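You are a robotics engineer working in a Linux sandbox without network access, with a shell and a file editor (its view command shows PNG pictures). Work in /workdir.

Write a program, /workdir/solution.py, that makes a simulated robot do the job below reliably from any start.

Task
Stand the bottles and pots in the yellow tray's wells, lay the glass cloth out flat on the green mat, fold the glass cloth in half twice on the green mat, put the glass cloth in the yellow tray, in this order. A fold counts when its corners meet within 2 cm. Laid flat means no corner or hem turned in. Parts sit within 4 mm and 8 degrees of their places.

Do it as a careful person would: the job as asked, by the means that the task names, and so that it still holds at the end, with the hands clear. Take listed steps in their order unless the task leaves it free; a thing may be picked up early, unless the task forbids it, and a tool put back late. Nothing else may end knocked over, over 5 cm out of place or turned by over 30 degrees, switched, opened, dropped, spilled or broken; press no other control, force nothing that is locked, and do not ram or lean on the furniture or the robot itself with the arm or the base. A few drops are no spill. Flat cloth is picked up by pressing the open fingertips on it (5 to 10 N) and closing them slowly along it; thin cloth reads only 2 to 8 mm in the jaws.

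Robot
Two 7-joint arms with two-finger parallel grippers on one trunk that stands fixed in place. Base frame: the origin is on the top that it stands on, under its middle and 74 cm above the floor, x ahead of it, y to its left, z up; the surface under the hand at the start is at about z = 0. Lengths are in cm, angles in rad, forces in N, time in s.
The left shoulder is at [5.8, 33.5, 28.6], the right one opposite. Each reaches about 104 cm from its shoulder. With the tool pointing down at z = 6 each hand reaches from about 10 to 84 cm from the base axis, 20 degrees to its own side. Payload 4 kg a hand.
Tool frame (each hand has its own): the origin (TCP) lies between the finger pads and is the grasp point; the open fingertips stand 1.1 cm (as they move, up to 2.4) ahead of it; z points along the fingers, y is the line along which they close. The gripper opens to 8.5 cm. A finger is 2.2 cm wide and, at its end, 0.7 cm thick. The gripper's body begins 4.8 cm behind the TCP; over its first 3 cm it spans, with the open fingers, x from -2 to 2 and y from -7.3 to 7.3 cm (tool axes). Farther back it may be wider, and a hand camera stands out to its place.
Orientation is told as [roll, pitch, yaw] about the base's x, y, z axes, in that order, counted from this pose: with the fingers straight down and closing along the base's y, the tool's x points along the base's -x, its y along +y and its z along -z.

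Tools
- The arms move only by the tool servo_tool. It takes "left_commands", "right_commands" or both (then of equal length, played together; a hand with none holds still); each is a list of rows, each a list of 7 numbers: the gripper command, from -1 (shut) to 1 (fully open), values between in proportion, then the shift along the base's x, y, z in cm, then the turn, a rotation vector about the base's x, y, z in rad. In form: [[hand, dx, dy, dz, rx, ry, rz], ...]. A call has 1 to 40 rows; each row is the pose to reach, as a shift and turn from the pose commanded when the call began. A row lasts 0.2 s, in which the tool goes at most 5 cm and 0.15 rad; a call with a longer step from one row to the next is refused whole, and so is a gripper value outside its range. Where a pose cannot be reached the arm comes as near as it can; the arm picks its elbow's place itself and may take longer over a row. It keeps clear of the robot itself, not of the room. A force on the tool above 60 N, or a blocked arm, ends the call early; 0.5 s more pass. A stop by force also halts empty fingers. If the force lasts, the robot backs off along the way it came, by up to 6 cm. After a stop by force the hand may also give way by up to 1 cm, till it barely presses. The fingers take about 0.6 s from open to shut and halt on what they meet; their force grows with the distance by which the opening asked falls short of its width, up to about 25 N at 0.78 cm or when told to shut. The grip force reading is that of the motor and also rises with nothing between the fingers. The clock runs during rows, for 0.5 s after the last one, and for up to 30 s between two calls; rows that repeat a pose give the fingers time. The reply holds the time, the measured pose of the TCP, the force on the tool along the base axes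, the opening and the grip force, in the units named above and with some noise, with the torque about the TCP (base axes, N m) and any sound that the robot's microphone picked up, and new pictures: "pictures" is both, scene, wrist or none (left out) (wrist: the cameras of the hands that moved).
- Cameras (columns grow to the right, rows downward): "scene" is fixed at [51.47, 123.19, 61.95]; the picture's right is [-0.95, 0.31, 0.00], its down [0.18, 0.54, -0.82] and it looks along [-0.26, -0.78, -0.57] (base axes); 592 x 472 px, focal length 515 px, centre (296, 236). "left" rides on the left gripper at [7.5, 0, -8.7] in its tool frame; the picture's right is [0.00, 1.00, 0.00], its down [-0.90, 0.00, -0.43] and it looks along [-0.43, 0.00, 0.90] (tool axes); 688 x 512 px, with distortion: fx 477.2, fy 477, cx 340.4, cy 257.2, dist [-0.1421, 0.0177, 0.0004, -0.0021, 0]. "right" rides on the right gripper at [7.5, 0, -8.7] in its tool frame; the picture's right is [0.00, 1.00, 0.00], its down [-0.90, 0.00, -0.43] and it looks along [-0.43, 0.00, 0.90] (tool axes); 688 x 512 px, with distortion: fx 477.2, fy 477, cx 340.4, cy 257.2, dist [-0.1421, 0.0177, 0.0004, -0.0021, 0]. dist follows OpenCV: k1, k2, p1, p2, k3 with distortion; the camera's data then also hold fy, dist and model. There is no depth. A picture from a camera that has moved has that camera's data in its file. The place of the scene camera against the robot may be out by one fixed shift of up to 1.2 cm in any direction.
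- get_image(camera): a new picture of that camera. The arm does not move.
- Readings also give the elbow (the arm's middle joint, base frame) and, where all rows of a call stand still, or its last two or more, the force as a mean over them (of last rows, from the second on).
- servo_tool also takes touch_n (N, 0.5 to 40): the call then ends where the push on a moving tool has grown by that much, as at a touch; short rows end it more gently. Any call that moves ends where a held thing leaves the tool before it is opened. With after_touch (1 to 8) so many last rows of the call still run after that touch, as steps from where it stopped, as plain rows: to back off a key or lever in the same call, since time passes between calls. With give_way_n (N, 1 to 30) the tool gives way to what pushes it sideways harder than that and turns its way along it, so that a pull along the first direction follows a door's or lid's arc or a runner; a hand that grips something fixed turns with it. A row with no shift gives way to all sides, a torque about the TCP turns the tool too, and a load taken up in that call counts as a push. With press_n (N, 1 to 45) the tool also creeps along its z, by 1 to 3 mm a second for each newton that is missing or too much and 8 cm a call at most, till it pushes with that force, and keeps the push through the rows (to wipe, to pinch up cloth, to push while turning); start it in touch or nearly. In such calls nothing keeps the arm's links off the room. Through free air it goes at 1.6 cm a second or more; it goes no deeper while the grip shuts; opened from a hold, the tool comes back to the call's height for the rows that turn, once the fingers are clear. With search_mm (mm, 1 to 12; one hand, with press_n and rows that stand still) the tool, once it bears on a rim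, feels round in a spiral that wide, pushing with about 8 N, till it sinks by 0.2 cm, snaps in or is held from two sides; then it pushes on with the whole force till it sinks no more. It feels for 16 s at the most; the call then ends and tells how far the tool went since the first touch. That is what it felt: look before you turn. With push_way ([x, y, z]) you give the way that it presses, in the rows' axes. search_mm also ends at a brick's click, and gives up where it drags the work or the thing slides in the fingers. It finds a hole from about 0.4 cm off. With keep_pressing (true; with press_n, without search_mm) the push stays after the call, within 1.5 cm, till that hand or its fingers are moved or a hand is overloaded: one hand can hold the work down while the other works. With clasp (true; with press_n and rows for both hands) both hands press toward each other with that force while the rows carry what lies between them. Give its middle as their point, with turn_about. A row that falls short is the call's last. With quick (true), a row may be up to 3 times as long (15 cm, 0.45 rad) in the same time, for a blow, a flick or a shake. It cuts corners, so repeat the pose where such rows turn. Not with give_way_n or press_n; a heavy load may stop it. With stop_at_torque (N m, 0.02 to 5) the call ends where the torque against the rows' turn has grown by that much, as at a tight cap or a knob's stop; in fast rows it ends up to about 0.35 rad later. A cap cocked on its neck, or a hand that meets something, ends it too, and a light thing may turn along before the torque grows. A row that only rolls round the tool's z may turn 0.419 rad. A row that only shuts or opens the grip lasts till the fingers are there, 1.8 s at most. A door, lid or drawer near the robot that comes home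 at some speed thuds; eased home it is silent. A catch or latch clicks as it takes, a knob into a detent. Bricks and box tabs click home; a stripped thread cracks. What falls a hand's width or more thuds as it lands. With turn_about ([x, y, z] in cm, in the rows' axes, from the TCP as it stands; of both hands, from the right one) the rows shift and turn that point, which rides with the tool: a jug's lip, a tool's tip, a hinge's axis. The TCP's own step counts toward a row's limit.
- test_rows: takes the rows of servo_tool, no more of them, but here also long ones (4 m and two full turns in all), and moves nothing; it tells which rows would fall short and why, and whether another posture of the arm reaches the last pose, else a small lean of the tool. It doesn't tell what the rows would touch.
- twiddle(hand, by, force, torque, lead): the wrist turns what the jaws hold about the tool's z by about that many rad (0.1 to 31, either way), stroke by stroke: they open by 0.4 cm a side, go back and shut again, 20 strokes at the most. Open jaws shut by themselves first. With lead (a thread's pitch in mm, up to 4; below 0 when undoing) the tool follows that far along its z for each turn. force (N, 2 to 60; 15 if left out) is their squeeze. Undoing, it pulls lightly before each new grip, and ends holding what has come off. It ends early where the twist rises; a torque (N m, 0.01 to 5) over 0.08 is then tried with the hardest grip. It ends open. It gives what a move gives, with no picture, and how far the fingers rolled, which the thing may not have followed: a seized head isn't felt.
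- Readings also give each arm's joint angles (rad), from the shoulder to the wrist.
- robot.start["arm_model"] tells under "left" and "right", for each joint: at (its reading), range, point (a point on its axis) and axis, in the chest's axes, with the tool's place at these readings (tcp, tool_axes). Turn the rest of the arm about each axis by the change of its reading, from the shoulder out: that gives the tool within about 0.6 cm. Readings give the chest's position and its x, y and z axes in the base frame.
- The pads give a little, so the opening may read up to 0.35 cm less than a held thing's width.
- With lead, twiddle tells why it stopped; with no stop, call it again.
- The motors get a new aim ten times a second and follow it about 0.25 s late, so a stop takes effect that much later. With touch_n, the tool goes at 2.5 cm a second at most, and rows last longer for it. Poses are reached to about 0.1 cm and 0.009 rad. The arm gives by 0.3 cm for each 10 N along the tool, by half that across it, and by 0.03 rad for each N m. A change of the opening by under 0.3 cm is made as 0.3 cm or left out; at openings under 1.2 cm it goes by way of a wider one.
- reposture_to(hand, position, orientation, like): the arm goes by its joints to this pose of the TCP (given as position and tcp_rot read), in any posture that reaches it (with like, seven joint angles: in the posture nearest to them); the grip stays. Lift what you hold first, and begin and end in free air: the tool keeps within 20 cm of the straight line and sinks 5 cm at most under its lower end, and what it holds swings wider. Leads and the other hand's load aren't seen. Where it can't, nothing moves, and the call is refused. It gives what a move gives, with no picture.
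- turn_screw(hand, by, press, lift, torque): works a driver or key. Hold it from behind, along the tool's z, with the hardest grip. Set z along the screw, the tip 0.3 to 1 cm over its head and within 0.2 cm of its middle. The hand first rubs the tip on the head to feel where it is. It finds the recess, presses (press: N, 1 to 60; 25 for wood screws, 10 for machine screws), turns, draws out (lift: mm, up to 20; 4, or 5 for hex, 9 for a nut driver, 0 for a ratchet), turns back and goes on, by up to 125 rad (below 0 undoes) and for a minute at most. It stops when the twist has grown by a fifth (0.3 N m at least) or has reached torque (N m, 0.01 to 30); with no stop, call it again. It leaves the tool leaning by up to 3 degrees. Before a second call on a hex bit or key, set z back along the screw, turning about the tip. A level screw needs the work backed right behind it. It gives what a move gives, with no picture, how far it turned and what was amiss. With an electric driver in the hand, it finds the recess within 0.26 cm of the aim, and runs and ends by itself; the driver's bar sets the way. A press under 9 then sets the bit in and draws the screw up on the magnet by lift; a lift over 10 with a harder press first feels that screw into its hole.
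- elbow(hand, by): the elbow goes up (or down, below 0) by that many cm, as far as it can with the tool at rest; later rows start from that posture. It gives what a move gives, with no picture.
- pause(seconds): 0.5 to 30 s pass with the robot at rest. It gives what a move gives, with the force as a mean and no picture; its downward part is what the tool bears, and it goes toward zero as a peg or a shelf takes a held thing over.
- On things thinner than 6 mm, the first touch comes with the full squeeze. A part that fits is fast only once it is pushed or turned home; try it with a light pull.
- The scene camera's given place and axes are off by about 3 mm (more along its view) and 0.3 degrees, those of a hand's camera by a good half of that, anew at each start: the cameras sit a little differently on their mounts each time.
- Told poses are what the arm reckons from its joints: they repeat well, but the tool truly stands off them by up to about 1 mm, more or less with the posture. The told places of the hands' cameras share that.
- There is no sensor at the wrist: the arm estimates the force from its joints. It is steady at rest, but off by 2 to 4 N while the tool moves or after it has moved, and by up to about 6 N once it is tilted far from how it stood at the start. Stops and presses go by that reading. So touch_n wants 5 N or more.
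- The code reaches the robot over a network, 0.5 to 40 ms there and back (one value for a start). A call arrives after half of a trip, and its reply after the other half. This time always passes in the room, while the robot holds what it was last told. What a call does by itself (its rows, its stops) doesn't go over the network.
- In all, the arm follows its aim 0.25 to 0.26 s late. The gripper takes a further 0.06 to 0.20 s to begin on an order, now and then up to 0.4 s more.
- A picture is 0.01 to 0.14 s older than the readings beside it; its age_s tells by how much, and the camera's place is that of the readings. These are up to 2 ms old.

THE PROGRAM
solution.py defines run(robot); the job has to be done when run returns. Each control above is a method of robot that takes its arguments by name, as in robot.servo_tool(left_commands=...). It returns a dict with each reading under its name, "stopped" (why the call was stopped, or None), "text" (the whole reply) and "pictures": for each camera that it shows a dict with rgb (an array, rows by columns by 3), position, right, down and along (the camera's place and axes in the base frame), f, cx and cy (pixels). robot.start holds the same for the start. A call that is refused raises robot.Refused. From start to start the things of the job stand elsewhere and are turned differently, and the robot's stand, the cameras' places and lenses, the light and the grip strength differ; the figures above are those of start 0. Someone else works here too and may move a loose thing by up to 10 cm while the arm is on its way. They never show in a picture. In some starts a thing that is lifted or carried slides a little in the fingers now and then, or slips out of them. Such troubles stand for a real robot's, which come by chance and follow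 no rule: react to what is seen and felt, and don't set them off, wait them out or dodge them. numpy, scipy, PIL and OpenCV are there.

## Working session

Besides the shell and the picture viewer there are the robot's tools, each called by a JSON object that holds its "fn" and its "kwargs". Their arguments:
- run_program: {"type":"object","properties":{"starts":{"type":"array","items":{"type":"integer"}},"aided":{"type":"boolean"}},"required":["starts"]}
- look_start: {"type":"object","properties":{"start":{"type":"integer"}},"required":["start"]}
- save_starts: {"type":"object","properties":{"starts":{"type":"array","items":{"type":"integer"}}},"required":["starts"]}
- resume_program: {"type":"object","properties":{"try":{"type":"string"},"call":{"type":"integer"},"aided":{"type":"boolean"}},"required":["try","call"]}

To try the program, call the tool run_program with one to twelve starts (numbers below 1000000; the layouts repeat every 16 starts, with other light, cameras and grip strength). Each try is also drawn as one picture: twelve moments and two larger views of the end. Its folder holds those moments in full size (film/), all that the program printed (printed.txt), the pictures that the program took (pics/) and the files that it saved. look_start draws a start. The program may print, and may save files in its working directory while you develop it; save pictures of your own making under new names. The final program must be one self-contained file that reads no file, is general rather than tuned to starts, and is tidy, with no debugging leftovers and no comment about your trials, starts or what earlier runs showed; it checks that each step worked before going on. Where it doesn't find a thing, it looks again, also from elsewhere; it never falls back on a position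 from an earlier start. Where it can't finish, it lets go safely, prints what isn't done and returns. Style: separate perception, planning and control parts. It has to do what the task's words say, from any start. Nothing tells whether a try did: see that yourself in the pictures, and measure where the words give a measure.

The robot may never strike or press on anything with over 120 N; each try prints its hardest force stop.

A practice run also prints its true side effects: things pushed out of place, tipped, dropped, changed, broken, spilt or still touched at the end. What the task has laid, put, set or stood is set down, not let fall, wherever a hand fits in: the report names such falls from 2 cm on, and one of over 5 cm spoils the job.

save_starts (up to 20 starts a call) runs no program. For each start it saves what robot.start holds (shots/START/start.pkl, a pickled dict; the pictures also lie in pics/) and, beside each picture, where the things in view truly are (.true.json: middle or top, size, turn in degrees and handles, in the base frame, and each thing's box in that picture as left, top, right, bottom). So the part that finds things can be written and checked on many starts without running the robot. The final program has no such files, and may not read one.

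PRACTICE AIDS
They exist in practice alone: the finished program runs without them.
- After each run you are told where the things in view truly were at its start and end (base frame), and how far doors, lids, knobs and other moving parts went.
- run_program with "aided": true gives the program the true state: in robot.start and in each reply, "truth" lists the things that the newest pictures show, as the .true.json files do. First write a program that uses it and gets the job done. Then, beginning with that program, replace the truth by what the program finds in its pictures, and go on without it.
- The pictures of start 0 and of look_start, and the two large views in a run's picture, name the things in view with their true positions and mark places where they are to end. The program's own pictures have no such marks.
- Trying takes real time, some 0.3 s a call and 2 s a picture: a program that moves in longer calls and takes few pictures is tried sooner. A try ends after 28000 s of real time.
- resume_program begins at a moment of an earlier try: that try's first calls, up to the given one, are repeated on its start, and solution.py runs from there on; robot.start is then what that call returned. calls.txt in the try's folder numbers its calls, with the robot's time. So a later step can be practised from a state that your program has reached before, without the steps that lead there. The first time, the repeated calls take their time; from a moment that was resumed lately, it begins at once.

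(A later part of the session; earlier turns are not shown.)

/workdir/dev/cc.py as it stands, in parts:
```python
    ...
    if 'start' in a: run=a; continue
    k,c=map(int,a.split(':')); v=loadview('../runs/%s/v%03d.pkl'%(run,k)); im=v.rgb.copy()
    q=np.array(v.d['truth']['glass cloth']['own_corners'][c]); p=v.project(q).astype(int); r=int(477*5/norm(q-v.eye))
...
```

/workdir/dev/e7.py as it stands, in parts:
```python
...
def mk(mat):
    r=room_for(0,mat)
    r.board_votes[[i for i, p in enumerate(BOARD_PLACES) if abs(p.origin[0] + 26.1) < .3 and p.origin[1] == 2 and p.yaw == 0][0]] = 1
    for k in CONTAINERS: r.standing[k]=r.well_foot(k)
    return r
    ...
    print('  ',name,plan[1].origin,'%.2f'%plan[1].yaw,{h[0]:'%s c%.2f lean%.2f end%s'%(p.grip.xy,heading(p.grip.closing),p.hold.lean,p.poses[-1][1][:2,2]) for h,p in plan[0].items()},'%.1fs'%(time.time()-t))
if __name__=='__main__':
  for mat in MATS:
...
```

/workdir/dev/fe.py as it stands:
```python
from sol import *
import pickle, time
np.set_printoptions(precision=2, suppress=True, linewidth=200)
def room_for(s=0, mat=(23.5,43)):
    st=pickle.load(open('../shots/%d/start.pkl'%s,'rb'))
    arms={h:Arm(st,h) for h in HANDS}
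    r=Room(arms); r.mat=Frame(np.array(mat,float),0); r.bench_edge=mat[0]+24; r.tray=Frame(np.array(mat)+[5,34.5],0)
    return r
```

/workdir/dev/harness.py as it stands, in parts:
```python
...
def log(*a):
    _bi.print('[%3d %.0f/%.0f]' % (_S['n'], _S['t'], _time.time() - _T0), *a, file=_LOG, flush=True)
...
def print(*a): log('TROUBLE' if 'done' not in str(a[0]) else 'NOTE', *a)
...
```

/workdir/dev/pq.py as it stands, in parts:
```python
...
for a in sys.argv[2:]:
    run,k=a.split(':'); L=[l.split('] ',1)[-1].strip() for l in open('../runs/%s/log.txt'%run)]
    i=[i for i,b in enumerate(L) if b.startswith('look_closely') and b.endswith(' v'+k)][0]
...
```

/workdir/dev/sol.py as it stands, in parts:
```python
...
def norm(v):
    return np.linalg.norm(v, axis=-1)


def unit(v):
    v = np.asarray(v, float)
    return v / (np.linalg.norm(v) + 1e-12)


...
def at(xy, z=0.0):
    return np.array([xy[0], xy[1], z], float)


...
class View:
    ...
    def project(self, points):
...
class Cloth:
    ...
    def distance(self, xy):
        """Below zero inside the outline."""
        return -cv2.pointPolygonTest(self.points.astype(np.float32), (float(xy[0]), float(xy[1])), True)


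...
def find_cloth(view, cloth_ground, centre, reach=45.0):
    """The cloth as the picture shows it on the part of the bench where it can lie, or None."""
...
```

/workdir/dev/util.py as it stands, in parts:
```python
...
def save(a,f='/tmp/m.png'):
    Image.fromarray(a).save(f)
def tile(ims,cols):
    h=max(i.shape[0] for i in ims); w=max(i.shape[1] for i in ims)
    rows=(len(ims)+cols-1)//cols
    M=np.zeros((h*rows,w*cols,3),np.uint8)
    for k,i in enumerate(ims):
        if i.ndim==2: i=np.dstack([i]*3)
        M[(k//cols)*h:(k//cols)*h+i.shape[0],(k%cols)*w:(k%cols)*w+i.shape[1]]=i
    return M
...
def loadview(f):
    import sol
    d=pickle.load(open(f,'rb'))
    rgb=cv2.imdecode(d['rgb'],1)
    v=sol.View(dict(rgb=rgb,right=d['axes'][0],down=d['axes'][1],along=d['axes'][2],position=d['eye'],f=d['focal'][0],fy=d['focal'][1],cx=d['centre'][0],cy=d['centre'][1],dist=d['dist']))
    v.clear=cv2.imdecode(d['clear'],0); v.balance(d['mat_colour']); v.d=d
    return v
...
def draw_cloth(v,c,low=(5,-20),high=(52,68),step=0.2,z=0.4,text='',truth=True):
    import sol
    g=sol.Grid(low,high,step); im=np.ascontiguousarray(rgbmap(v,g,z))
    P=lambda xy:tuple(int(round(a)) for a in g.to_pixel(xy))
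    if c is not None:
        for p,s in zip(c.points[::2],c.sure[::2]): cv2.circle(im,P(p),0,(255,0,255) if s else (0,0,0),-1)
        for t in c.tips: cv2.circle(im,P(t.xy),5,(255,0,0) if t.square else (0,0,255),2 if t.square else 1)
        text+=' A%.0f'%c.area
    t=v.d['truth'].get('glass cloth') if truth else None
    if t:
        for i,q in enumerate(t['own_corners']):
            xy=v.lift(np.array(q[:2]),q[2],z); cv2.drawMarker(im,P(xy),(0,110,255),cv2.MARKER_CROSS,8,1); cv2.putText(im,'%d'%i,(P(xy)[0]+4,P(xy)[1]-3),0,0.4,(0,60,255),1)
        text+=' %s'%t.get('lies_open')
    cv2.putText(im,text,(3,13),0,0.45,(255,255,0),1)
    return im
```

```bash
cd /workdir/dev; cp -r ../src ../old/src_063; python3 lg2.py '063*' | fold -w 4000
```

```text
063_start14 !reposture_to it found no way there !the resin bottle did not find its well T258 | v30 A331 pair(diag 4/2) r4.6>h2 p24/24 | v33 A763 pair(4/4) r3.8>h0 p20/116 | v36 A873 hem(4/4) r6.7>h2 p20/4 p20 | v39 A964 31.0x31.5 m2.2 b6/10/-0/29 F0 x1 hem(4/4) r5.0>h2 p24/0 p24 | v42 A961 x1 hem(4/4) r4.3>h0 p24/24 | v45 A982 31.3x31.8 m1.7 b1/18/5/20 F0 hem(4/4) r4.2>M0 p0/28 p16 LOST0/28 !the cloth is not in the fingers | v48 A955 hem(4/4) r2.5>M0 p16/32 | v52 A953 31.0x31.6 m2.0 b26/1/16/-3 F0 hem(4/4) r6.6>M0 p24/24 | v55 A982 31.4x31.6 m1.2 b15/1/14/3 F0 iron(15,27) | v57 A996 31.6x31.6 m1.0 b7/1/15/2 F0 iron(39,49) | v59 A1000 31.6x31.7 m0.4 b6/1/4/2 F0 o-2 o1 o0[-0,11] o4 crease r0.0>M0 p20/20 | v66 A505 15.9x31.9 m0.3 b4/3/4/1 F1 g1.1 slide | v68 A459 31.7x15.9 m0.2 b1/2/2/3 F1 g1.2 slide | v70 A456 31.7x15.9 m0.2 b0/1/3/3 F1 g1.1 edge[0.2,0.2] | v71 A259 16.1x16.1 m0.3 b4/4/2/3 F2 g1.0 slide | v74 A210 15.8x16.1 m0.2 b4/3/2/3 F2 g0.9 edge[0.44] | v76 A246 15.8x15.6 m0.2 b2/2/2/2 F2 g0.9 done
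063_start16 T205 | v24 A264 pair(3/4) r-1.0>h-1 p40/24 | v27 A308 pair(4/5) r3.3>h1 p48/16 <slip> | v30 A628 hem(diag 4/5) r6.4>M0 p24/67 | v33 A608 x1 pair(4/5) r3.8>h1 p0/56 p0 LOST0/56 <None right hand out of reach, approached as far> !the cloth is not in the fingers <None right hand out of reach, approached as far> <None right hand out of reach, approached as far> <None right hand out of reach, approached as far> | v36 A609 pair(4/4) r4.8>h1 p19/24 | v39 A874 pair(2/5) r1.9>h0 p29/24 | v42 A855 hem(4/4) r6.6>h2 p64/16 | v45 A934 30.6x31.4 m2.5 b1/29/13/32 F0 x1 pair(1/5) r3.2>h0 p35/19 | v48 A874 hem(3/5) r4.7>M0 p67/24 | v51 A914 29.4x31.4 m1.9 b2/12/4/27 x1 hem(5/5) r6.5>h1 p24/0 p13 LOST24/8 | v54 A843 x1 pair(3/4) r4.1>h-1 p24/0 p0 LOST24/0 !the cloth is not in the fingers | v57 A893 30.1x29.9 m2.3 b14/25/20/2 x2 hem(4/4) r2.6>h0 p61/48 | v60 A873 x1 hem(5/3) r4.4>h0 p61/16 | v63 A915 29.3x31.4 m1.5 b5/9/3/16 hem(5/5) r6.6>h2 p19/19 | v66 A882 29.5x30.5 m2.4 b7/1/19/25 x1 hem(4/5) r6.6>M0 p67/51 | v69 A976 31.2x31.4 m1.1 b3/1/8/14 F0 iron(15,49) | v72 A953 31.3x31.5 m0.5 b13/2/7/3 F0 o-4 o1 o4[7,4] o-1 x1 hem(5/4) r6.9>h1 p45/0 p16 | v79 A839 pair(4/5) r3.8>h0 p19/29 | v82 A870 hem(5/4) r6.8>M0 p24/19 | v85 A926 hem(5/4) r6.7>h1 p83/0 p61 | v88 A878 hem(5/4) r4.9>M0 p29/0 p19 | v91 A968 31.2x31.6 m1.5 b2/12/2/22 F0 iron(39,30) | v93 A968 31.2x31.3 m1.1 b2/5/2/16 F0 hem(5/4) r5.0>M0 p29/45 | v96 A952 x2 hem(4/5) r6.8>h1 p29/13 LOST29/8 | v99 A898 31.1x29.0 m1.8 b8/1/10/5 x1 hem(4/4) r6.7>M0 p24/19 | v102 A816 hem(4/4) r6.4>M0 p24/48 not done:
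063_start17 T201 | v24 A249 pair(4/4) r1.3>h2 p55/20 | v27 A255 single(5) r-0.4>h-1 p20 | v29 A514 hem(4/4) r6.4>M0 p64/17 | v32 A887 29.6x30.5 m2.5 b-4/11/2/25 x1 hem(4/4) r6.7>h1 p20/20 | v35 A955 31.2x30.8 m1.3 b10/5/15/-4 F0 hem(4/5) r5.3>M0 p20/17 | v38 A957 x1 hem(4/4) r6.9>h1 p20/17 | v41 A972 31.4x31.1 m1.1 b5/2/11/-2 F0 hem(4/4) r5.3>M0 p20/20 | v44 A1001 31.8x31.7 m0.6 b9/2/5/3 F0 iron(17,23) | v46 A1008 31.9x31.7 m0.3 b2/2/5/3 F0 o6[-1,9] o2 o2 o11[2,15] crimp(13,45) | v52 A1001 31.7x31.7 m0.3 b3/2/5/2 F0 o4[2,9] o2 o1 o4[1,9] crease r0.0>M0 p20/20 | v59 A514 16.1x32.0 m0.4 b2/4/6/-0 F1 g0.9 slide | v61 A463 31.7x16.0 m0.4 b-1/1/3/6 F1 g1.2 slide | v63 A460 31.7x16.0 m0.4 b-0/1/4/6 F1 g1.1 edge[0.2,0.2] | v64 A261 16.1x16.3 m0.3 b2/4/3/4 F2 g1.2 slide | v67 A213 15.8x16.3 m0.3 b3/3/1/4 F2 g1.2 edge[0.43] | v69 A246 15.8x15.6 m0.2 b2/1/2/2 F2 g1.0 done
063_start19 T222 | v25 A293 pair(diag 3/1) r0.4>h0 p72/20 | v28 A452 pair(3/4) r4.2>h2 p23/12 p16 | v31 A722 pair(3/3) r3.8>h-1 p68/20 | v34 A923 30.8x30.7 m2.4 b33/23/11/12 F0 pair(4/4) r1.9>h-1 p20/23 <slip> | v37 A927 x1 hem(5/4) r2.0>M0 p23/16 | v41 A969 31.1x31.6 m2.0 b1/7/1/27 F0 iron(12,51) | v43 A987 31.5x31.6 m0.4 b2/6/1/6 F0 o10[-0,6] o-2 o3[-3,8] o4 crimp(13,29) | v49 A982 31.4x31.6 m0.5 b-1/7/1/7 F0 o13[-5,5] o-3 o3[0,8] o5 crimp(13,28) | v55 A982 31.5x31.6 m0.5 b-1/7/1/7 F0 o16[-6,5] o-2 o3[-1,8] o4 x2 hem(4/4) r5.7>M0 p23/33 <None right hand out of reach, approached as far> | v62 A998 31.6x31.7 m0.7 b4/6/1/10 F0 iron(16,51) | v65 A985 31.5x31.6 m0.3 b3/5/1/5 F0 o-2 o-2 o3[-1,8] o6[1,4] crease r0.0>M0 <stopped in row 1 (left hand): the arm was block> p20/40 | v72 A506 15.9x31.9 m0.2 b3/3/2/1 F1 g2.8 slide <slip> | v74 A459 31.7x15.9 m0.2 b3/3/1/3 F1 g2.8 edge[0.2,0.2] | v75 A255 15.9x16.1 m0.2 b3/1/3/3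 F2 g2.5 slide <slip> | v78 A207 15.8x16.1 m0.2 b2/2/2/2 F2 g2.4 edge[0.85] | v80 A243 15.7x15.5 m0.2 b2/2/3/3 F2 g2.2 done
063_start20 T193 | v24 A407 single(3) r-1.6>h-1 p23 | v26 A392 single(4) r-1.3>h1 p21 | v28 A298 pair(5/4) r1.1>h0 p44/21 | v31 A280 single(4) r0.6>h1 p31 | v33 A415 pair(4/3) r1.5>h0 p21/39 | v36 A553 pair(4/4) r4.7>h-1 p23/68 | v39 A867 hem(5/5) r4.8>M0 p29/21 | v42 A921 29.6x31.4 m1.1 b4/13/6/6 hem(4/4) r6.9>M0 p21/23 <slip> LOST21/0 <None right hand out of reach, approached as far> | v45 A959 30.9x31.5 m1.4 b-5/7/4/17 F0 hem(4/4) r6.8>M0 p31/16 <slip> LOST23/0 | v48 A500 x3 single(4) r1.4>h-1 p23 | v50 A475 pair(3/5) r1.8>h2 p39/31 <stopped in row 36 (left hand): the arm was bloc> !the hands were held up with the cloth | v53 A400 pair(2/5) r1.0>h0 p36/21 | v56 A609 pair(5/3) r3.1>h2 p21/23 | v59 A820 single(4) r-1.2>h1 p23 | v61 A457 pair(diag 6/3) r1.8>h2 p29/23 | v64 A598 pair(4/4) r4.6>h0 p21/36 | v67 A929 30.3x30.8 m2.3 b11/-2/16/2 hem(4/3) r5.2>M0 p21/21 | v70 A905 28.9x31.3 m1.4 b12/10/2/3 x1 hem(4/4) r5.1>M0 p23/0 p23 | v73 A919 29.1x31.6 m1.5 b7/9/3/7 x1 hem(4/4) r6.9>h1 p88/21 <slip> LOST21/0 | v76 A353 pair(3/1) r1.3>h0 p36/31 | v79 A287 single(4) r3.3>h1 p36 | v81 A422 pair(4/4) r2.3>h0 p23/88 | v84 A377 pair(4/4) r2.6>h0 p36/31 | v87 A387 single(2) r3.3>h-1 p36 | v89 A429 pair(1/4) r1.5>h0 p36/21 | v92 A493 pair(4/4) r2.6>h1 p36/31 <slip> not done:
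063_start21 !the pigment pot is no longer where it stoo T210 | v27 A283 pair(3/4) r1.7>h1 p72/19 | v30 A540 pair(4/4) r4.9>h0 p15/19 | v33 A940 hem(4/4) r6.8>M0 p19/19 | v37 A982 31.3x31.5 m0.6 b6/8/5/3 F0 iron(37,22) | v39 A990 31.4x31.6 m0.6 b8/-0/5/3 F0 iron(15,21) | v42 A964 31.5x31.4 m0.6 b0/2/4/5 F0 x2 hem(4/4) r4.8>M0 p19/68 | v45 A976 x1 hem(4/5) r6.9>h1 p23/11 p15 LOST23/4 | v48 A956 hem(4/5) r1.4>M0 p11/23 p19 | v52 A932 31.0x31.6 m2.1 b25/2/8/10 F0 iron(10,23) | v54 A934 31.2x31.5 m2.2 b26/2/8/10 F0 iron(35,43) | v56 A943 31.3x31.5 m1.9 b22/2/4/11 F0 iron(12,45) | v58 A939 31.2x31.5 m1.4 b18/0/5/1 F0 o-1[18,4] o-2 o-0 o-2 crimp(9,22) | v64 A956 31.6x31.6 m0.4 b6/2/4/2 F0 o-1 o-2 o-0 o-0 crease r0.0>M0 p46/19 | v71 A508 15.9x31.9 m0.4 b3/5/3/1 F1 g0.4 slide <slip> | v73 A461 31.7x15.8 m0.3 b0/1/5/2 F1 g0.9 slide <slip> | v75 A459 31.7x15.9 m0.4 b1/1/6/2 F1 g0.9 <stopped in row 13 (left hand): the force on the> !the cloth is not in the fingers | v76 A457 31.7x15.9 m0.3 b1/1/5/2 F1 g0.9 <stopped in row 13 (left hand): the force on the> !the cloth is not in the fingers | v77 A459 31.7x15.9 m0.3 b0/0/5/3 F1 g1.0 <stopped in row 13 (left hand): the force on the> <stopped in row 17 (left hand): the arm was bloc> !a hand did not get there (stopped in row 17 (left hand): the a | v78 A459 31.7x15.9 m0.4 b0/0/5/3 F1 g1.0 <stopped in row 13 (left hand): the force on the> <stopped in row 16 (right hand): the force on th> !a hand did not get there (stopped in row 16 (right hand): the  | v79 A459 31.7x15.9 m0.4 b0/1/6/3 F1 g0.9 <stopped in row 13 (left hand): the force on the> !the cloth is not in the fingers | v80 A458 31.7x15.9 m0.4 b1/3/5/2 F1 g1.0 <stopped in row 13 (left hand): the force on the> !the cloth is not in the fingers | v81 A456 31.7x15.8 m0.3 b0/2/6/2 F1 g1.0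 <stopped in row 13 (left hand): the force on the> !the cloth is not in the fingers | v82 A458 31.7x15.9 m0.4 b0/2/6/2 F1 g1.0 <stopped in row 13 (left hand): the force on the> !the cloth is not in the fingers | v83 A458 31.7x15.9 m0.4 b1/3/6/2 F1 g1.0 <stopped in row 13 (left hand): the force on the> !the cloth is not in the fingers | v84 A457 31.7x15.9 m0.4 b0/2/6/2 F1 g1.0 <stopped in row 13 (left hand): the force on the> !the cloth is not in the fingers | v85 A459 31.7x15.9 m0.4 b0/3/6/2 F1 g1.0 <stopped in row 13 (left hand): the force on the> !the cloth is not in the fingers not done:
063_start24 T197 | v24 A255 pair(diag 4/2) r0.8>h2 p24/27 | v27 A328 single(3) r-1.7>h-1 p20 | v29 A406 hem(3/5) r5.9>M0 <stopped in row 3 (right hand): the force on the> p0/27 p0 LOST0/27 !the cloth is not in the fingers | v32 A431 pair(diag 9/2) r2.9>h2 p77/65 | v35 A618 hem(4/4) r6.7>M0 p20/20 | v38 A975 31.1x31.4 m0.9 b-1/7/2/10 F0 iron(19,45) | v41 A964 31.2x31.3 m0.5 b1/6/1/6 F0 o10[1,4] o1[4,8] o0 o8[5,6] crimp(12,24) | v47 A949 31.2x31.2 m0.7 b1/7/0/5 F0 o19[2,4] o0[7,8] o-0 o7[2,6] crimp(11,23) | v53 A944 31.2x31.3 m0.5 b3/6/1/6 F0 o14[2,4] o1[2,8] o0 o8[7,6] crimp(9,47) | v59 A948 31.4x31.3 m0.5 b4/5/1/4 F0 o15[4,4] o1[1,8] o-1 o2 x2 hem(4/4) r4.2>M0 p24/15 | v66 A971 31.0x31.4 m0.6 b7/6/2/5 F0 o0 o0[2,8] o0 o3[9,5] crease r0.0>M0 p20/20 | v73 A500 15.8x31.7 m0.4 b1/6/3/1 F1 g0.6 slide | v75 A452 31.7x15.8 m0.3 b0/2/2/4 F1 g0.6 edge[0.32,0.24] | v76 A255 15.8x16.2 m0.3 b2/3/2/5 F2 g1.0 slide | v79 A210 15.8x16.2 m0.3 b2/2/2/5 F2 g1.0 edge[0.41] | v81 A246 15.9x15.5 m0.3 b5/2/4/3 F2 g0.9 done
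063_start26 T200 | v24 A235 pair(diag 3/4) r2.4>h1 p72/64 | v27 A286 pair(diag 3/4) r3.1>h1 p64/24 | v30 A472 pair(diag 5/4) r3.2>h0 p16/80 | v33 A499 x1 hem(5/4) r6.2>h2 p40/0 p0 LOST40/0 <None left hand out of reach, approached as far > !the cloth is not in the fingers | v36 A508 x1 pair(diag 1/4) r4.3>h1 p68/32 | v39 A593 pair(5/4) r4.5>h2 p52/20 | v42 A796 hem(4/4) r2.6>M0 p20/24 | v45 A807 hem(4/5) r2.6>M0 p20/28 | v49 A796 x1 hem(4/5) r6.9>h1 p52/20 | v52 A929 pair(3/4) r0.9>h0 p32/20 | v55 A957 30.5x31.3 m1.0 b10/-2/-0/8 F0 pair(4/5) r3.5>h0 p16/24 | v58 A890 29.2x31.3 m2.6 b22/-0/1/30 x1 hem(3/2) r2.0>h0 p24/20 | v61 A825 hem(5/4) r5.3>h2 p20/20 | v64 A851 hem(5/5) r4.9>h2 p40/20 | v67 A843 hem(4/4) r3.6>M0 p20/20 | v71 A905 29.1x31.4 m1.7 b6/12/2/22 hem(5/4) r6.6>h1 p28/20 | v75 A916 x1 hem(3/3) r3.3>M0 p36/16 LOST20/0 !the cloth is not in the fingers <None right hand out of reach, approached as far> | v78 A936 x1 hem(4/4) r4.7>h-1 p20/60 | v81 A860 30.6x28.8 m1.7 b10/1/22/-1 hem(4/4) r4.1>M0 p24/24 | v85 A968 30.9x31.6 m1.1 b-3/9/0/14 F0 iron(38,27) | v87 A979 31.1x31.6 m1.1 b-1/3/0/15 F0 iron(15,49) | v89 A977 31.1x31.6 m0.8 b-0/4/1/10 F0 o0[-0,13] o4 o2 o11[19,20] crimp(12,49) | v95 A982 31.2x31.7 m0.8 b-1/3/1/8 F0 o-0[0,13] o4 o2 o5[7,11] crease r0.0>M0 p40/20 | v102 A500 15.8x31.7 m0.2 b0/1/1/2 F1 g1.6 slide <slip> | v104 A452 31.7x15.7 m0.2 b0/2/1/2 F1 g3.1 slide | v106 A448 31.7x15.8 m0.2 b1/3/2/2 F1 g3.1 slide not done:
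063_start27 T226 | v26 A243 pair(5/3) r0.1>h2 p40/47 | v29 A257 15.1x23.4 m1.6 b4/0/21/14 pair(6/4) r2.1>h0 p116/40 | v32 A645 pair(4/5) r6.1>h2 p11/25 p0 LOST0/25 !the cloth is not in the fingers | v35 A697 pair(4/4) r5.6>h0 p29/40 | v38 A715 single(5) r4.1>h-1 p25 | v40 A349 pair(5/3) r0.2>h0 p40/65 | v43 A331 pair(4/4) r2.2>h2 p21/68 | v46 A369 single(3) r4.1>h1 p36 | v48 A328 pair(diag 5/3) r1.5>h0 p40/40 | v51 A485 pair(5/4) r1.4>h2 p25/11 p4 LOST25/4 !the cloth is not in the fingers | v54 A525 pair(4/4) r5.1>h2 p21/65 | v57 A930 30.5x30.9 m1.7 b17/15/5/10 hem(5/4) r4.3>M0 p25/29 | v60 A968 31.1x31.4 m1.3 b7/12/9/5 F0 iron(40,29) | v62 A976 31.2x31.4 m0.7 b7/-0/10/5 F0 iron(38,52) | v64 A969 31.3x31.2 m0.6 b8/1/8/4 F0 hem(4/4) r6.8>M0 p25/29 | v67 A993 31.6x31.6 m0.6 b8/2/7/1 F0 iron(16,27) | v69 A997 31.5x31.7 m0.6 b7/2/6/1 F0 o-4 o1[0,15] o8[1,4] o3[-2,9] crimp(40,51) | v75 A990 31.5x31.5 m0.6 b4/1/8/1 F0 o-4 o1[0,15] o-1 o3[-1,9] crease r0.0>M0 p29/21 | v82 A506 15.9x31.8 m0.4 b1/6/4/1 F1 g1.9 slide | v84 A461 31.7x15.9 m0.3 b1/1/4/5 F1 g2.6 slide | v86 A455 31.7x15.9 m0.3 b1/1/4/4 F1 g2.9 edge[0.21,0.29] | v87 A257 16.0x16.1 m0.4 b4/2/3/6 F2 g1.6 slide | v90 A208 15.8x16.0 m0.4 b3/1/3/6 F2 g1.6 edge[0.51] | v92 A246 15.9x15.6 m0.4 b6/4/2/5 F2 g1.6 done
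063_start28 T204 | v24 A295 pair(diag 3/4) r2.0>h0 p47/23 | v27 A479 pair(5/4) r4.6>h1 p94/20 | v30 A751 pair(5/4) r2.3>h2 p20/23 | v33 A864 pair(4/4) r1.5>h0 p31/23 | v36 A878 x1 hem(5/4) r6.9>h1 p23/4 p16 <slip> LOST23/0 | v39 A371 pair(3/5) r4.9>h0 p35/27 | v42 A863 pair(4/4) r6.0>h-1 p20/23 | v45 A903 x1 hem(4/5) r6.7>h0 p51/16 LOST23/8 | v48 A420 pair(diag 1/6) r2.5>h1 p47/23 | v51 A450 single(2) r2.8>h-1 p109 | v53 A381 pair(3/5) r1.3>h2 p31/39 | v56 A535 pair(5/4) r1.2>h-1 p20/43 | v59 A572 hem(4/4) r6.4>h2 p43/20 | v62 A904 hem(4/4) r4.4>M0 p20/23 | v65 A990 31.3x31.7 m0.8 b1/2/12/8 F0 iron(40,50) | v67 A943 31.7x31.6 m0.5 b3/1/7/8 F0 hem(5/4) r6.7>M0 p20/20 | v70 A991 31.4x31.6 m0.7 b1/2/9/8 F0 iron(40,49) | v72 A994 31.5x31.6 m0.6 b1/2/3/8 F0 hem(5/4) r6.7>M0 p23/20 | v75 A983 31.1x31.7 m1.1 b-1/2/5/12 F0 iron(16,51) | v77 A988 31.2x31.7 m0.7 b-1/2/4/8 F0 o10[7,15] o3[1,8] o9[-3,4] o0 crimp(15,27) | v83 A999 31.5x31.8 m0.7 b0/3/4/9 F0 o2[2,8] o3[1,8] o7[-3,4] o0 crease r0.0>M0 p31/35 | v90 A506 15.9x31.9 m0.3 b2/3/5/1 F1 g0.5 slide | v92 A455 31.7x16.0 m0.4 b2/2/0/6 F1 g2.3 slide | v94 A457 31.7x16.0 m0.4 b2/1/4/6 F1 g1.8 edge[0.2,0.2] | v95 A259 16.0x16.3 m0.2 b2/4/3/3 F2 g1.1 slide | v98 A213 15.8x16.3 m0.2 b2/3/3/3 F2 g1.1 edge[0.82] not done:
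063_start29 T201 | v24 A228 pair(3/4) r-0.7>h2 REF p86/20 <stopped in row 6 (left hand): the arm was block> !the hands were held up with the cloth | v27 A308 pair(2/4) r1.5>h2 p43/62 | v30 A553 pair(4/1) r1.8>h1 p23/35 | v33 A799 hem(5/4) r4.9>M0 p62/23 | v36 A845 x2 pair(3/4) r5.7>h2 p23/20 <stopped in row 3 (left hand): the arm was block> !the hands were held up with the cloth | v40 A468 pair(3/3) r2.3>h0 p35/82 | v43 A935 30.4x31.3 m2.4 b-2/3/7/34 hem(4/4) r6.5>h2 p20/0 p0 LOST20/0 !the cloth is not in the fingers | v46 A995 pair(4/5) r2.5>h0 !the cloth is no longer where it lay | v49 A990 pair(4/4) r2.5>h0 !the cloth is no longer where it lay | v52 A976 31.0x31.7 m1.6 b-2/3/9/22 F0 x1 pair(4/4) r2.6>h-1 p20/62 | v55 A924 x1 hem(4/6) r4.3>h0 !the cloth is no longer where it lay | v58 A924 x1 hem(5/4) r3.2>M0 p20/27 | v62 A933 x2 hem(4/4) r6.6>h1 p59/20 | v65 A983 pair(3/4) r1.0>h0 p35/20 | v68 A953 hem(5/5) r4.7>M0 p39/20 | v71 A920 x1 hem(4/4) r6.8>h1 p20/20 | v74 A974 hem(4/4) r4.1>M0 p20/0 p20 | v77 A913 x2 hem(4/4) r4.0>h1 p20/55 <slip> LOST20/8 !the cloth is not in the fingers | v80 A952 30.8x31.3 m1.4 b8/16/5/18 F0 iron(20,27) | v82 A961 30.9x31.4 m1.5 b-6/17/5/20 F0 iron(40,28) | v84 A964 30.9x31.4 m1.5 b-6/7/5/21 F0 iron(17,50) | v86 A981 31.3x31.4 m0.5 b-2/6/5/7 F0 o1[0,12] o14[10,21] o1 o1 crimp(40,29) | v92 A984 31.3x31.5 m0.4 b-2/5/5/6 F0 o1[1,12] o1 o0 o2 crease r0.0>M0 p39/23 | v99 A506 15.8x32.2 m0.9 b4/2/11/8 F1 g2.1 slide <slip> | v101 A457 31.7x15.7 m0.9 b8/1/1/11 F1 g2.5 slide <slip> | v103 A450 31.7x15.7 m1.0 b8/1/2/11 F1 g2.6 edge[0.23,0.23] not done:
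063_start31 T210 | v25 A335 pair(diag 4/2) r4.6>h2 p29/21 | v28 A789 x1 hem(4/3) r6.5>h0 p29/16 <slip> LOST16/8 | v31 A371 pair(1/3) r3.2>h-1 p68/29 <slip> | v34 A798 pair(4/3) r3.1>h0 p39/13 LOST21/8 !the cloth is not in the fingers | v37 A818 x1 hem(4/4) r4.9>h0 p23/21 | v40 A922 hem(4/4) r6.8>h2 p21/16 | v43 A981 31.2x31.7 m1.8 b-0/3/11/7 F0 hem(4/3) r6.7>M0 p21/23 | v46 A1001 31.7x31.8 m0.5 b4/7/3/7 F0 o2 o0 o5[1,8] o-3 crease r0.0>M0 p23/31 | v53 A503 15.8x31.8 m0.3 b2/3/4/3 F1 g0.7 slide | v55 A451 31.7x15.9 m0.4 b3/1/1/4 F1 g1.0 slide | v57 A456 31.7x15.9 m0.3 b3/1/3/3 F1 g0.9 edge[0.21,0.21] | v58 A257 16.0x16.1 m0.4 b5/2/2/3 F2 g0.9 slide | v61 A205 15.8x16.1 m0.3 b4/3/2/3 F2 g0.8 edge[0.44] | v63 A247 15.9x15.6 m0.2 b2/2/3/1 F2 g0.6 done
```

```bash
cd /workdir/dev; grep -n "row 13\|row 17\|row 16" ../runs/063_start21/log.txt | head -4 | cut -c1-330; grep -B1 -A0 "row 13" ../runs/063_start21/log.txt | head -3 | cut -c1-300; python3 - <<'E'
import pickle,glob
for r in sorted(glob.glob('/workdir/runs/063_*')):
    d=pickle.load(open(sorted(glob.glob(r+'/v*.pkl'))[-1],'rb')); print(r[-10:],'%.2f'%d['edge'],d['mat'])
E
grep -h look_at_corner ../runs/063_start{19,24,26,27,28}/log.txt | cut -c1-120 | awk '$7>0.6 || $NF>1.0' 
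```

```text
134:[449 931/1613]   . servo_tool stopped in row 13 (left hand): the force on the tool changed by as much as was asked; the comma  [48.0, 42.99, 2.53] [47.9, 23.34, 2.47]
139:[459 967/1644]   . servo_tool stopped in row 13 (left hand): the force on the tool changed by as much as was asked; the comma  [47.98, 42.95, 2.44] [47.95, 23.4, 2.46]
144:[469 1003/1671]   . servo_tool stopped in row 13 (left hand): the force on the tool changed by as much as was asked; the comma  [47.94, 42.91, 2.46] [47.91, 23.34, 2.46]
146:[471 1010/1679]   . servo_tool stopped in row 17 (left hand): the arm was blocked (hand on something outside); the commanded p  [48.27, 42.39, 1.57] [48.34, 23.14, 1.18]
[445 912/1598] folds_seen () -> 1 gaps [ 0.42  0.94 30.95 31.34 31.42 31.82] z [-0.2 -1.   0.4  0.5]
[449 931/1613]   . servo_tool stopped in row 13 (left hand): the force on the tool changed by as much as was asked; the comma  [48.0, 42.99, 2.53] [47.9, 23.34, 2.47]
--
63_start14 47.63 (array([23.8287699 , 43.30529327]), np.float64(-0.004912569246908971))
63_start16 47.32 (array([23.5203714 , 43.38316652]), np.float64(-0.006746804362864234))
63_start17 47.77 (array([23.96682248, 38.0428085 ]), np.float64(-0.0006597372600838369))
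63_start19 47.61 (array([23.71484228, 43.16664999]), np.float64(0.0011250626127021768))
63_start20 47.48 (array([23.48108666, 43.0118162 ]), np.float64(-0.0006287122069725815))
63_start21 46.78 (array([22.8793849 , 37.93961009]), np.float64(0.0036752087883307194))
63_start24 47.47 (array([23.66625879, 33.12023992]), np.float64(0.0007829743571348136))
63_start26 42.77 (array([18.77182226, 38.30013288]), np.float64(-0.0013385295077137371))
63_start27 47.29 (array([23.48553245, 43.16727268]), np.float64(-0.005364509581444299))
63_start28 47.50 (array([23.59700318, 43.11609727]), np.float64(-0.005965640365783509))
63_start29 47.46 (array([23.66394628, 43.32441266]), np.float64(-0.0064604877869614))
63_start31 47.45 (array([23.45235068, 42.82205041]), np.float64(0.0019095748942341562))
[263 555/1113] look_at_corner ([10.84 24.91]) -> 1.00 v44 c0 inset -0.04 z 0.60
[291 608/1181] look_at_corner ([10.72 24.61]) -> 1.30 v50 c0 inset -0.46 z 0.50
[319 662/1256] look_at_corner ([10.57 24.28]) -> 1.63 v56 c0 inset -0.55 z 0.50
[641 1406/2589] look_at_corner ([11.58 21.06]) -> 0.00 v90 c0 inset -0.01 z 1.30
[648 1417/2599] look_at_corner ([ 9.56 52.61]) -> 1.09 v93 c1 inset 1.88 z 2.00
[662 1442/2629] look_at_corner ([11.46 21.1 ]) -> -0.03 v96 c0 inset 0.05 z 1.30
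[669 1453/2640] look_at_corner ([ 9.35 52.69]) -> 0.47 v99 c1 inset 0.71 z 1.10
[467 1003/1983] look_at_corner ([43.28 22.25]) -> 0.10 v71 c0 inset 0.04 z 1.50
[470 1008/1987] look_at_corner ([42.63 53.94]) -> 0.83 v72 c3 inset 0.13 z 0.40
[490 1048/2029] look_at_corner ([43.53 22.69]) -> 0.07 v77 c0 inset 0.03 z 1.50
[537 1231/2446] look_at_corner ([12.91 23.45]) -> 0.95 v78 c1 inset 0.66 z 1.50
[542 1239/2454] look_at_corner ([43.33 55.93]) -> 0.86 v80 c3 inset -0.26 z 0.40
[569 1293/2527] look_at_corner ([42.96 55.56]) -> 0.68 v86 c3 inset -0.34 z 0.40
```

```bash
cd /workdir/dev; cat util.py | head -40; cat > cv.py <<'E'
"""cv.py cols run:k ... : corner views with the outline found"""
from util import *
from e7 import *
import sys,re
def corner_of(run,k):
    for l in open('../runs/%s/log.txt'%run):
        m=re.search(r'look_at_corner \(\[(.*?)\]\) -> (\S+) v%d (.*)'%k,l)
        if m: return np.array([float(x) for x in m.group(1).split()]),float(m.group(2)),m.group(3)
def load(run,k):
    v=loadview('../runs/%s/v%03d.pkl'%(run,k)); r=mk(v.d['mat'][0]); r.bench_edge=v.d['edge']; return v,r
if __name__=='__main__':
  ims=[]
  for a in sys.argv[2:]:
    run,k=a.split(':'); k=int(k); v,r=load(run,k); xy,val,t=corner_of(run,k); im=v.rgb.copy()
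    im[v.clear==0]//=2
    c=find_cloth(v,r.cloth_ground,xy,15.0); p=v.project(at(xy,0.4)).astype(int); S=4
    im=np.pad(im,((200,200),(200,200),(0,0)))[p[1]+200-70:p[1]+200+50,p[0]+200-70:p[0]+200+70]; im=cv2.resize(im,None,fx=3,fy=3,interpolation=cv2.INTER_CUBIC)
    f=lambda q:tuple(((v.project(q)-p+[70,70]+0.5)*3).astype(int).tolist())
    for q,s in zip(c.points,c.sure): cv2.circle(im,f(at(q,0.4)),1,(255,0,0) if s else (0,0,255),-1)
    for q in v.d['truth']['glass cloth']['own_corners']: cv2.drawMarker(im,f(np.array(q)),(255,0,255),cv2.MARKER_CROSS,10,1)
    cv2.putText(im,'%s %.2f %s'%(a[9:],val,t),(3,13),0,0.45,(255,255,0),1); ims.append(im)
  save(tile(ims,int(sys.argv[1])))
E
grep -h look_at_corner ../runs/063_start24/log.txt | cut -c1-120; python3 cv.py 4 063_start19:44 063_start19:56 063_start26:90 063_start26:93 063_start27:71 063_start27:72 063_start28:80 063_start28:78 063_start14:62 063_start29:87 063_start24:48 063_start17:47
```

```text
import json, glob, os, pickle
import numpy as np
from PIL import Image
def loadpic(f):
    d=json.load(open(f[:-4]+'.json')); d['rgb']=np.array(Image.open(f).convert('RGB')); return d
def save(a,f='/tmp/m.png'):
    Image.fromarray(a).save(f)
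def tile(ims,cols):
    h=max(i.shape[0] for i in ims); w=max(i.shape[1] for i in ims)
    rows=(len(ims)+cols-1)//cols
    M=np.zeros((h*rows,w*cols,3),np.uint8)
    for k,i in enumerate(ims):
        if i.ndim==2: i=np.dstack([i]*3)
        M[(k//cols)*h:(k//cols)*h+i.shape[0],(k%cols)*w:(k%cols)*w+i.shape[1]]=i
    return M
import cv2
def loadview(f):
    import sol
    d=pickle.load(open(f,'rb'))
    rgb=cv2.imdecode(d['rgb'],1)
    v=sol.View(dict(rgb=rgb,right=d['axes'][0],down=d['axes'][1],along=d['axes'][2],position=d['eye'],f=d['focal'][0],fy=d['focal'][1],cx=d['centre'][0],cy=d['centre'][1],dist=d['dist']))
    v.clear=cv2.imdecode(d['clear'],0); v.balance(d['mat_colour']); v.d=d
    return v
def rgbmap(v,grid,z):
    px=v.project(np.dstack([grid.xy,np.full(grid.xy.shape[:2],z)])).astype(np.float32)
    a=cv2.remap(v.rgb,px,None,cv2.INTER_LINEAR); m=cv2.remap(v.clear,px,None,cv2.INTER_NEAREST)
    a[m==0]=a[m==0]//2+np.array([40,0,40],np.uint8)
    return a
def masked(v):
    a=v.rgb.copy(); cs=cv2.findContours(1-v.clear,cv2.RETR_LIST,cv2.CHAIN_APPROX_NONE)[0]; cv2.drawContours(a,cs,-1,(255,0,255),1); return a
def room_of(v):
    import fe, sol
    r=fe.room_for(0,v.d['mat'][0]); r.bench_edge=v.d['edge']; return r
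def draw_cloth(v,c,low=(5,-20),high=(52,68),step=0.2,z=0.4,text='',truth=True):
    import sol
    g=sol.Grid(low,high,step); im=np.ascontiguousarray(rgbmap(v,g,z))
    P=lambda xy:tuple(int(round(a)) for a in g.to_pixel(xy))
    if c is not None:
        for p,s in zip(c.points[::2],c.sure[::2]): cv2.circle(im,P(p),0,(255,0,255) if s else (0,0,0),-1)
        for t in c.tips: cv2.circle(im,P(t.xy),5,(255,0,0) if t.square else (0,0,255),2 if t.square else 1)
[245 486/978] look_at_corner ([ 9.07 21.24]) -> 0.99 v42 c0 inset 0.07 z 0.40
[247 489/981] look_at_corner ([40.29 21.32]) -> 0.11 v43 c1 inset 0.35 z 0.80
[250 494/987] look_at_corner ([40.22 52.64]) -> 0.05 v44 c2 inset -0.21 z 0.40
[252 498/992] look_at_corner ([ 8.99 52.57]) -> 0.77 v45 c3 inset 0.49 z 0.60
[274 543/1068] look_at_corner ([ 7.74 20.42]) -> 1.88 v48 c0 inset 0.25 z 0.40
[276 546/1072] look_at_corner ([38.93 20.09]) -> 0.04 v49 c1 inset 0.74 z 0.80
[279 551/1078] look_at_corner ([39.27 51.34]) -> -0.03 v50 c2 inset -0.46 z 0.40
[281 555/1083] look_at_corner ([ 8.07 51.68]) -> 0.68 v51 c3 inset 0.18 z 0.60
[303 600/1139] look_at_corner ([ 6.79 20.12]) -> 1.38 v54 c0 inset 0.19 z 0.40
[305 603/1143] look_at_corner ([37.96 19.25]) -> 0.06 v55 c1 inset 0.24 z 0.80
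[308 608/1148] look_at_corner ([38.83 50.55]) -> 0.00 v56 c2 inset -0.15 z 0.40
[310 612/1152] look_at_corner ([ 7.66 51.42]) -> 0.76 v57 c3 inset 0.74 z 0.60
[324 639/1197] look_at_corner ([ 6.52 20.27]) -> 1.48 v60 c0 inset 0.37 z 0.40
[326 642/1201] look_at_corner ([37.88 19.44]) -> 0.08 v61 c1 inset 0.09 z 0.80
[329 647/1206] look_at_corner ([38.72 50.75]) -> -0.07 v62 c2 inset -0.33 z 0.40
[331 650/1210] look_at_corner ([ 7.35 51.59]) -> 0.17 v63 c3 inset 0.40 z 0.50
[360 720/1341] look_at_corner ([11.62 16.82]) -> 0.05 v67 c0 inset 0.27 z 0.50
[362 723/1344] look_at_corner ([42.57 15.59]) -> 0.05 v68 c1 inset 0.15 z 0.80
[365 728/1350] look_at_corner ([43.83 46.98]) -> 0.01 v69 c2 inset 0.16 z 0.40
[367 731/1353] look_at_corner ([12.87 48.22]) -> 0.28 v70 c3 inset 0.86 z 0.50
```

View /tmp/m.png

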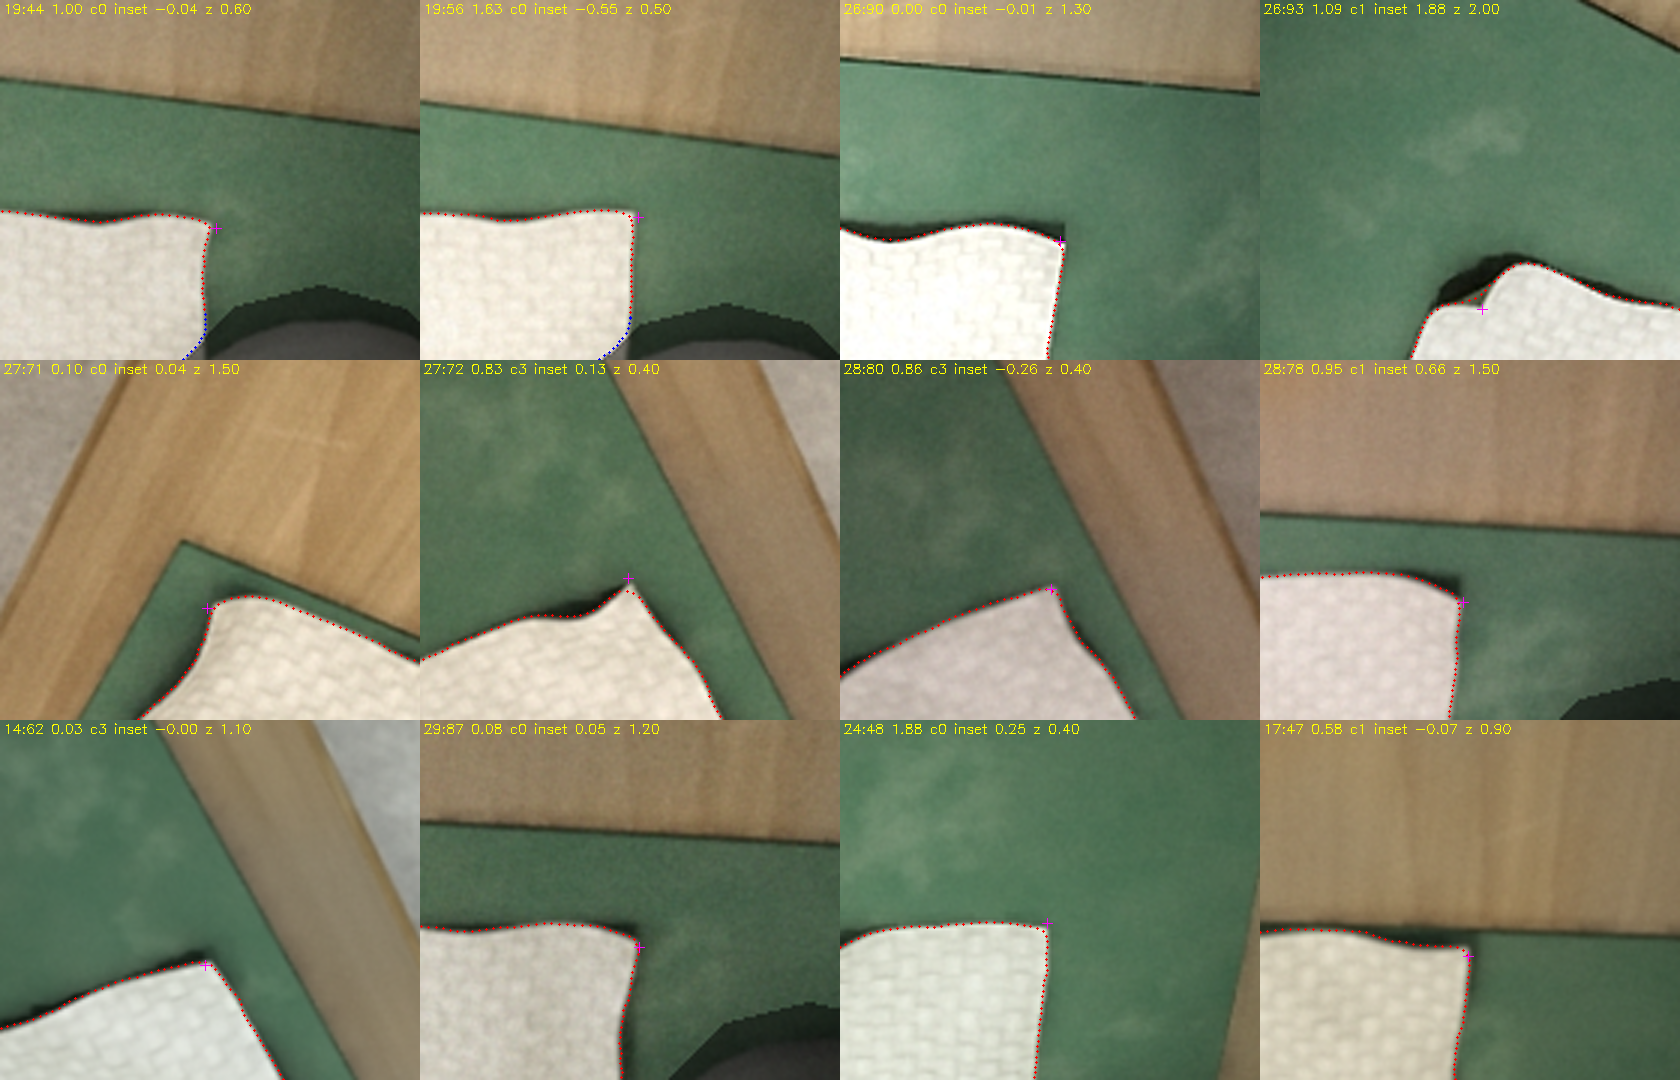

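```bash
cd /workdir/dev; cat > cv2_.py <<'E'
from cv import *
import glob
rows=[]
for run in sorted(glob.glob('../runs/06[23]_*')):
    run=run.split('/')[-1]
    for l in open('../runs/%s/log.txt'%run):
        m=re.search(r'look_at_corner \(\[(.*?)\]\) -> (\S+) v(\d+) c(\d) inset (\S+) z (\S+)',l)
        if not m: continue
        xy=np.array([float(x) for x in m.group(1).split()]); v,r=load(run,int(m.group(3))); c=find_cloth(v,r.cloth_ground,xy,15.0)
        C=np.array(v.d['truth']['glass cloth']['own_corners']); q=C[int(m.group(4))]; inward=unit(C.mean(0)[:2]-xy)
        near=c.points[norm(c.points-xy)<5]; tip=near[np.argmin((near-xy)@inward)]
        rows.append((float(m.group(6)),float(m.group(5)),run[9:]+':'+m.group(3),'%s%s'%('BF'[int(inward[0]<0)],'RL'[int(inward[1]<0)]),float(m.group(2)),c.distance(xy),(tip-xy)@inward,(q[:2]-xy)@inward))
for r in sorted(rows,key=lambda r:-r[5]): print('z%.1f in%5.2f %-6s %s old%5.2f dist%5.2f ext%5.2f truein%5.2f'%r)
E
python3 cv2_.py | awk 'NR<=45 || $1>="z0.9"'; python3 cv2_.py | wc -l;  sed -n '/^def find_bench_edge/,/^def /p' ../src/30_perception.py
```

```text
z0.7 in 0.17 16:73  BR old-0.39 dist 2.65 ext 2.39 truein 0.60
z2.0 in 1.88 26:93  BL old 1.09 dist 2.02 ext 1.96 truein 1.86
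z0.4 in 1.77 21:59  BR old-0.08 dist 1.93 ext 1.91 truein 1.87
z2.1 in 1.01 29:88  FR old 1.36 dist 1.86 ext 1.68 truein 1.02
z1.1 in 0.71 26:99  BL old 0.47 dist 1.38 ext 1.32 truein 0.85
z1.5 in 0.21 17:50  BL old 1.08 dist 1.08 ext 1.06 truein 0.47
z0.8 in 0.74 24:49  FR old 0.04 dist 1.07 ext 1.03 truein 0.52
z0.4 in 0.44 21:65  BR old-0.12 dist 1.04 ext 1.02 truein 0.98
z0.4 in 0.48 27:70  BR old-0.37 dist 1.03 ext 1.02 truein 0.94
z0.8 in 0.15 24:68  FR old 0.05 dist 1.02 ext 1.01 truein 0.49
z1.5 in 0.08 5:5    FL old 0.92 dist 1.01 ext 1.01 truein 0.21
z1.5 in 0.04 27:71  FR old 0.10 dist 1.00 ext 0.99 truein 0.30
z0.7 in 0.44 5:11   FL old 0.04 dist 0.97 ext 0.90 truein 0.54
z1.1 in-0.00 14:62  FL old 0.03 dist 0.97 ext 0.95 truein 0.52
z0.8 in 0.24 24:55  FR old 0.06 dist 0.94 ext 0.94 truein 0.50
z0.8 in 0.35 24:43  FR old 0.11 dist 0.93 ext 0.93 truein 0.47
z0.7 in 0.38 27:76  BR old-0.36 dist 0.90 ext 0.89 truein 0.74
z1.5 in 0.66 28:78  BR old 0.95 dist 0.89 ext 0.88 truein 0.31
z0.6 in 0.74 24:57  BL old 0.76 dist 0.89 ext 0.86 truein 0.55
z0.4 in 0.19 28:81  BL old 0.05 dist 0.89 ext 0.72 truein 0.51
z1.5 in 0.03 27:77  FR old 0.07 dist 0.87 ext 0.85 truein 0.17
z0.9 in-0.11 27:79  BL old 0.30 dist 0.87 ext 0.86 truein 0.20
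z0.8 in 0.09 24:61  FR old 0.08 dist 0.86 ext 0.86 truein 0.38
z0.4 in 0.17 31:50  BL old-0.26 dist 0.86 ext 0.83 truein 0.72
z0.5 in 0.27 24:67  BR old 0.05 dist 0.85 ext 0.59 truein 0.38
z0.4 in 0.20 19:59  BL old 0.45 dist 0.84 ext 0.84 truein 0.47
z0.4 in 0.38 27:78  FL old-0.14 dist 0.84 ext 0.82 truein 0.48
z0.4 in 0.45 31:48  FR old 0.04 dist 0.82 ext 0.82 truein 0.61
z0.4 in 0.21 19:53  BL old 0.51 dist 0.82 ext 0.82 truein 0.47
z0.7 in 0.02 26:97  FR old 0.39 dist 0.81 ext 0.78 truein 0.20
z0.7 in-0.08 26:91  FR old 0.37 dist 0.81 ext 0.78 truein 0.18
z0.4 in 0.22 28:87  BL old 0.03 dist 0.80 ext 0.75 truein 0.58
z0.9 in-0.19 27:73  BL old 0.28 dist 0.80 ext 0.80 truein 0.13
z0.6 in 0.49 24:45  BL old 0.77 dist 0.79 ext 0.74 truein 0.48
z1.3 in-0.01 26:90  BR old 0.00 dist 0.77 ext 0.56 truein 0.06
z1.3 in 0.05 26:96  BR old-0.03 dist 0.77 ext 0.58 truein 0.11
z0.4 in 0.66 16:75  FL old 0.38 dist 0.75 ext 0.62 truein 0.51
z0.6 in 0.18 24:51  BL old 0.68 dist 0.75 ext 0.73 truein 0.44
z0.4 in 0.42 14:60  BR old-0.19 dist 0.75 ext 0.74 truein 0.56
z0.4 in 0.31 19:47  BL old 0.45 dist 0.74 ext 0.74 truein 0.50
z0.5 in 0.86 24:70  BL old 0.28 dist 0.73 ext 0.72 truein 0.53
z0.8 in 0.10 28:85  FR old 0.33 dist 0.73 ext 0.73 truein 0.37
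z0.4 in 0.14 19:69  BL old 0.64 dist 0.73 ext 0.72 truein 0.42
z0.9 in 0.18 17:53  BR old 0.39 dist 0.72 ext 0.67 truein 0.49
z0.6 in-0.08 16:76  BL old-0.08 dist 0.71 ext 0.65 truein 0.37
z0.9 in-0.07 17:47  BR old 0.58 dist 0.64 ext 0.59 truein 0.38
z0.9 in 0.07 17:56  BL old 0.41 dist 0.46 ext 0.44 truein 0.18
z1.2 in 0.08 29:93  BR old 0.11 dist 0.18 ext 0.17 truein-0.22
z1.2 in 0.05 29:87  BR old 0.08 dist 0.13 ext 0.11 truein-0.19
104
def find_bench_edge(view, mat):
    """The x at which the bench ends beyond the mat."""
    grid = Grid(mat.origin + [MAT_SIDE / 2 + 0.5, -15], mat.origin + [MAT_SIDE / 2 + 15, 15], 0.1)
    colour, seen = view.top_map(grid, 0.0)
    hue = np.median(colour[..., :2], axis=1)
    off_bench = (norm(hue - np.median(hue[3:15], axis=0)) > 0.07) | (seen.mean(1) < 0.5)
    off_bench[:10] = False
    return grid.xy[np.argmax(off_bench) if off_bench.any() else -1, 0, 0]


def board_votes(view, mat):
```

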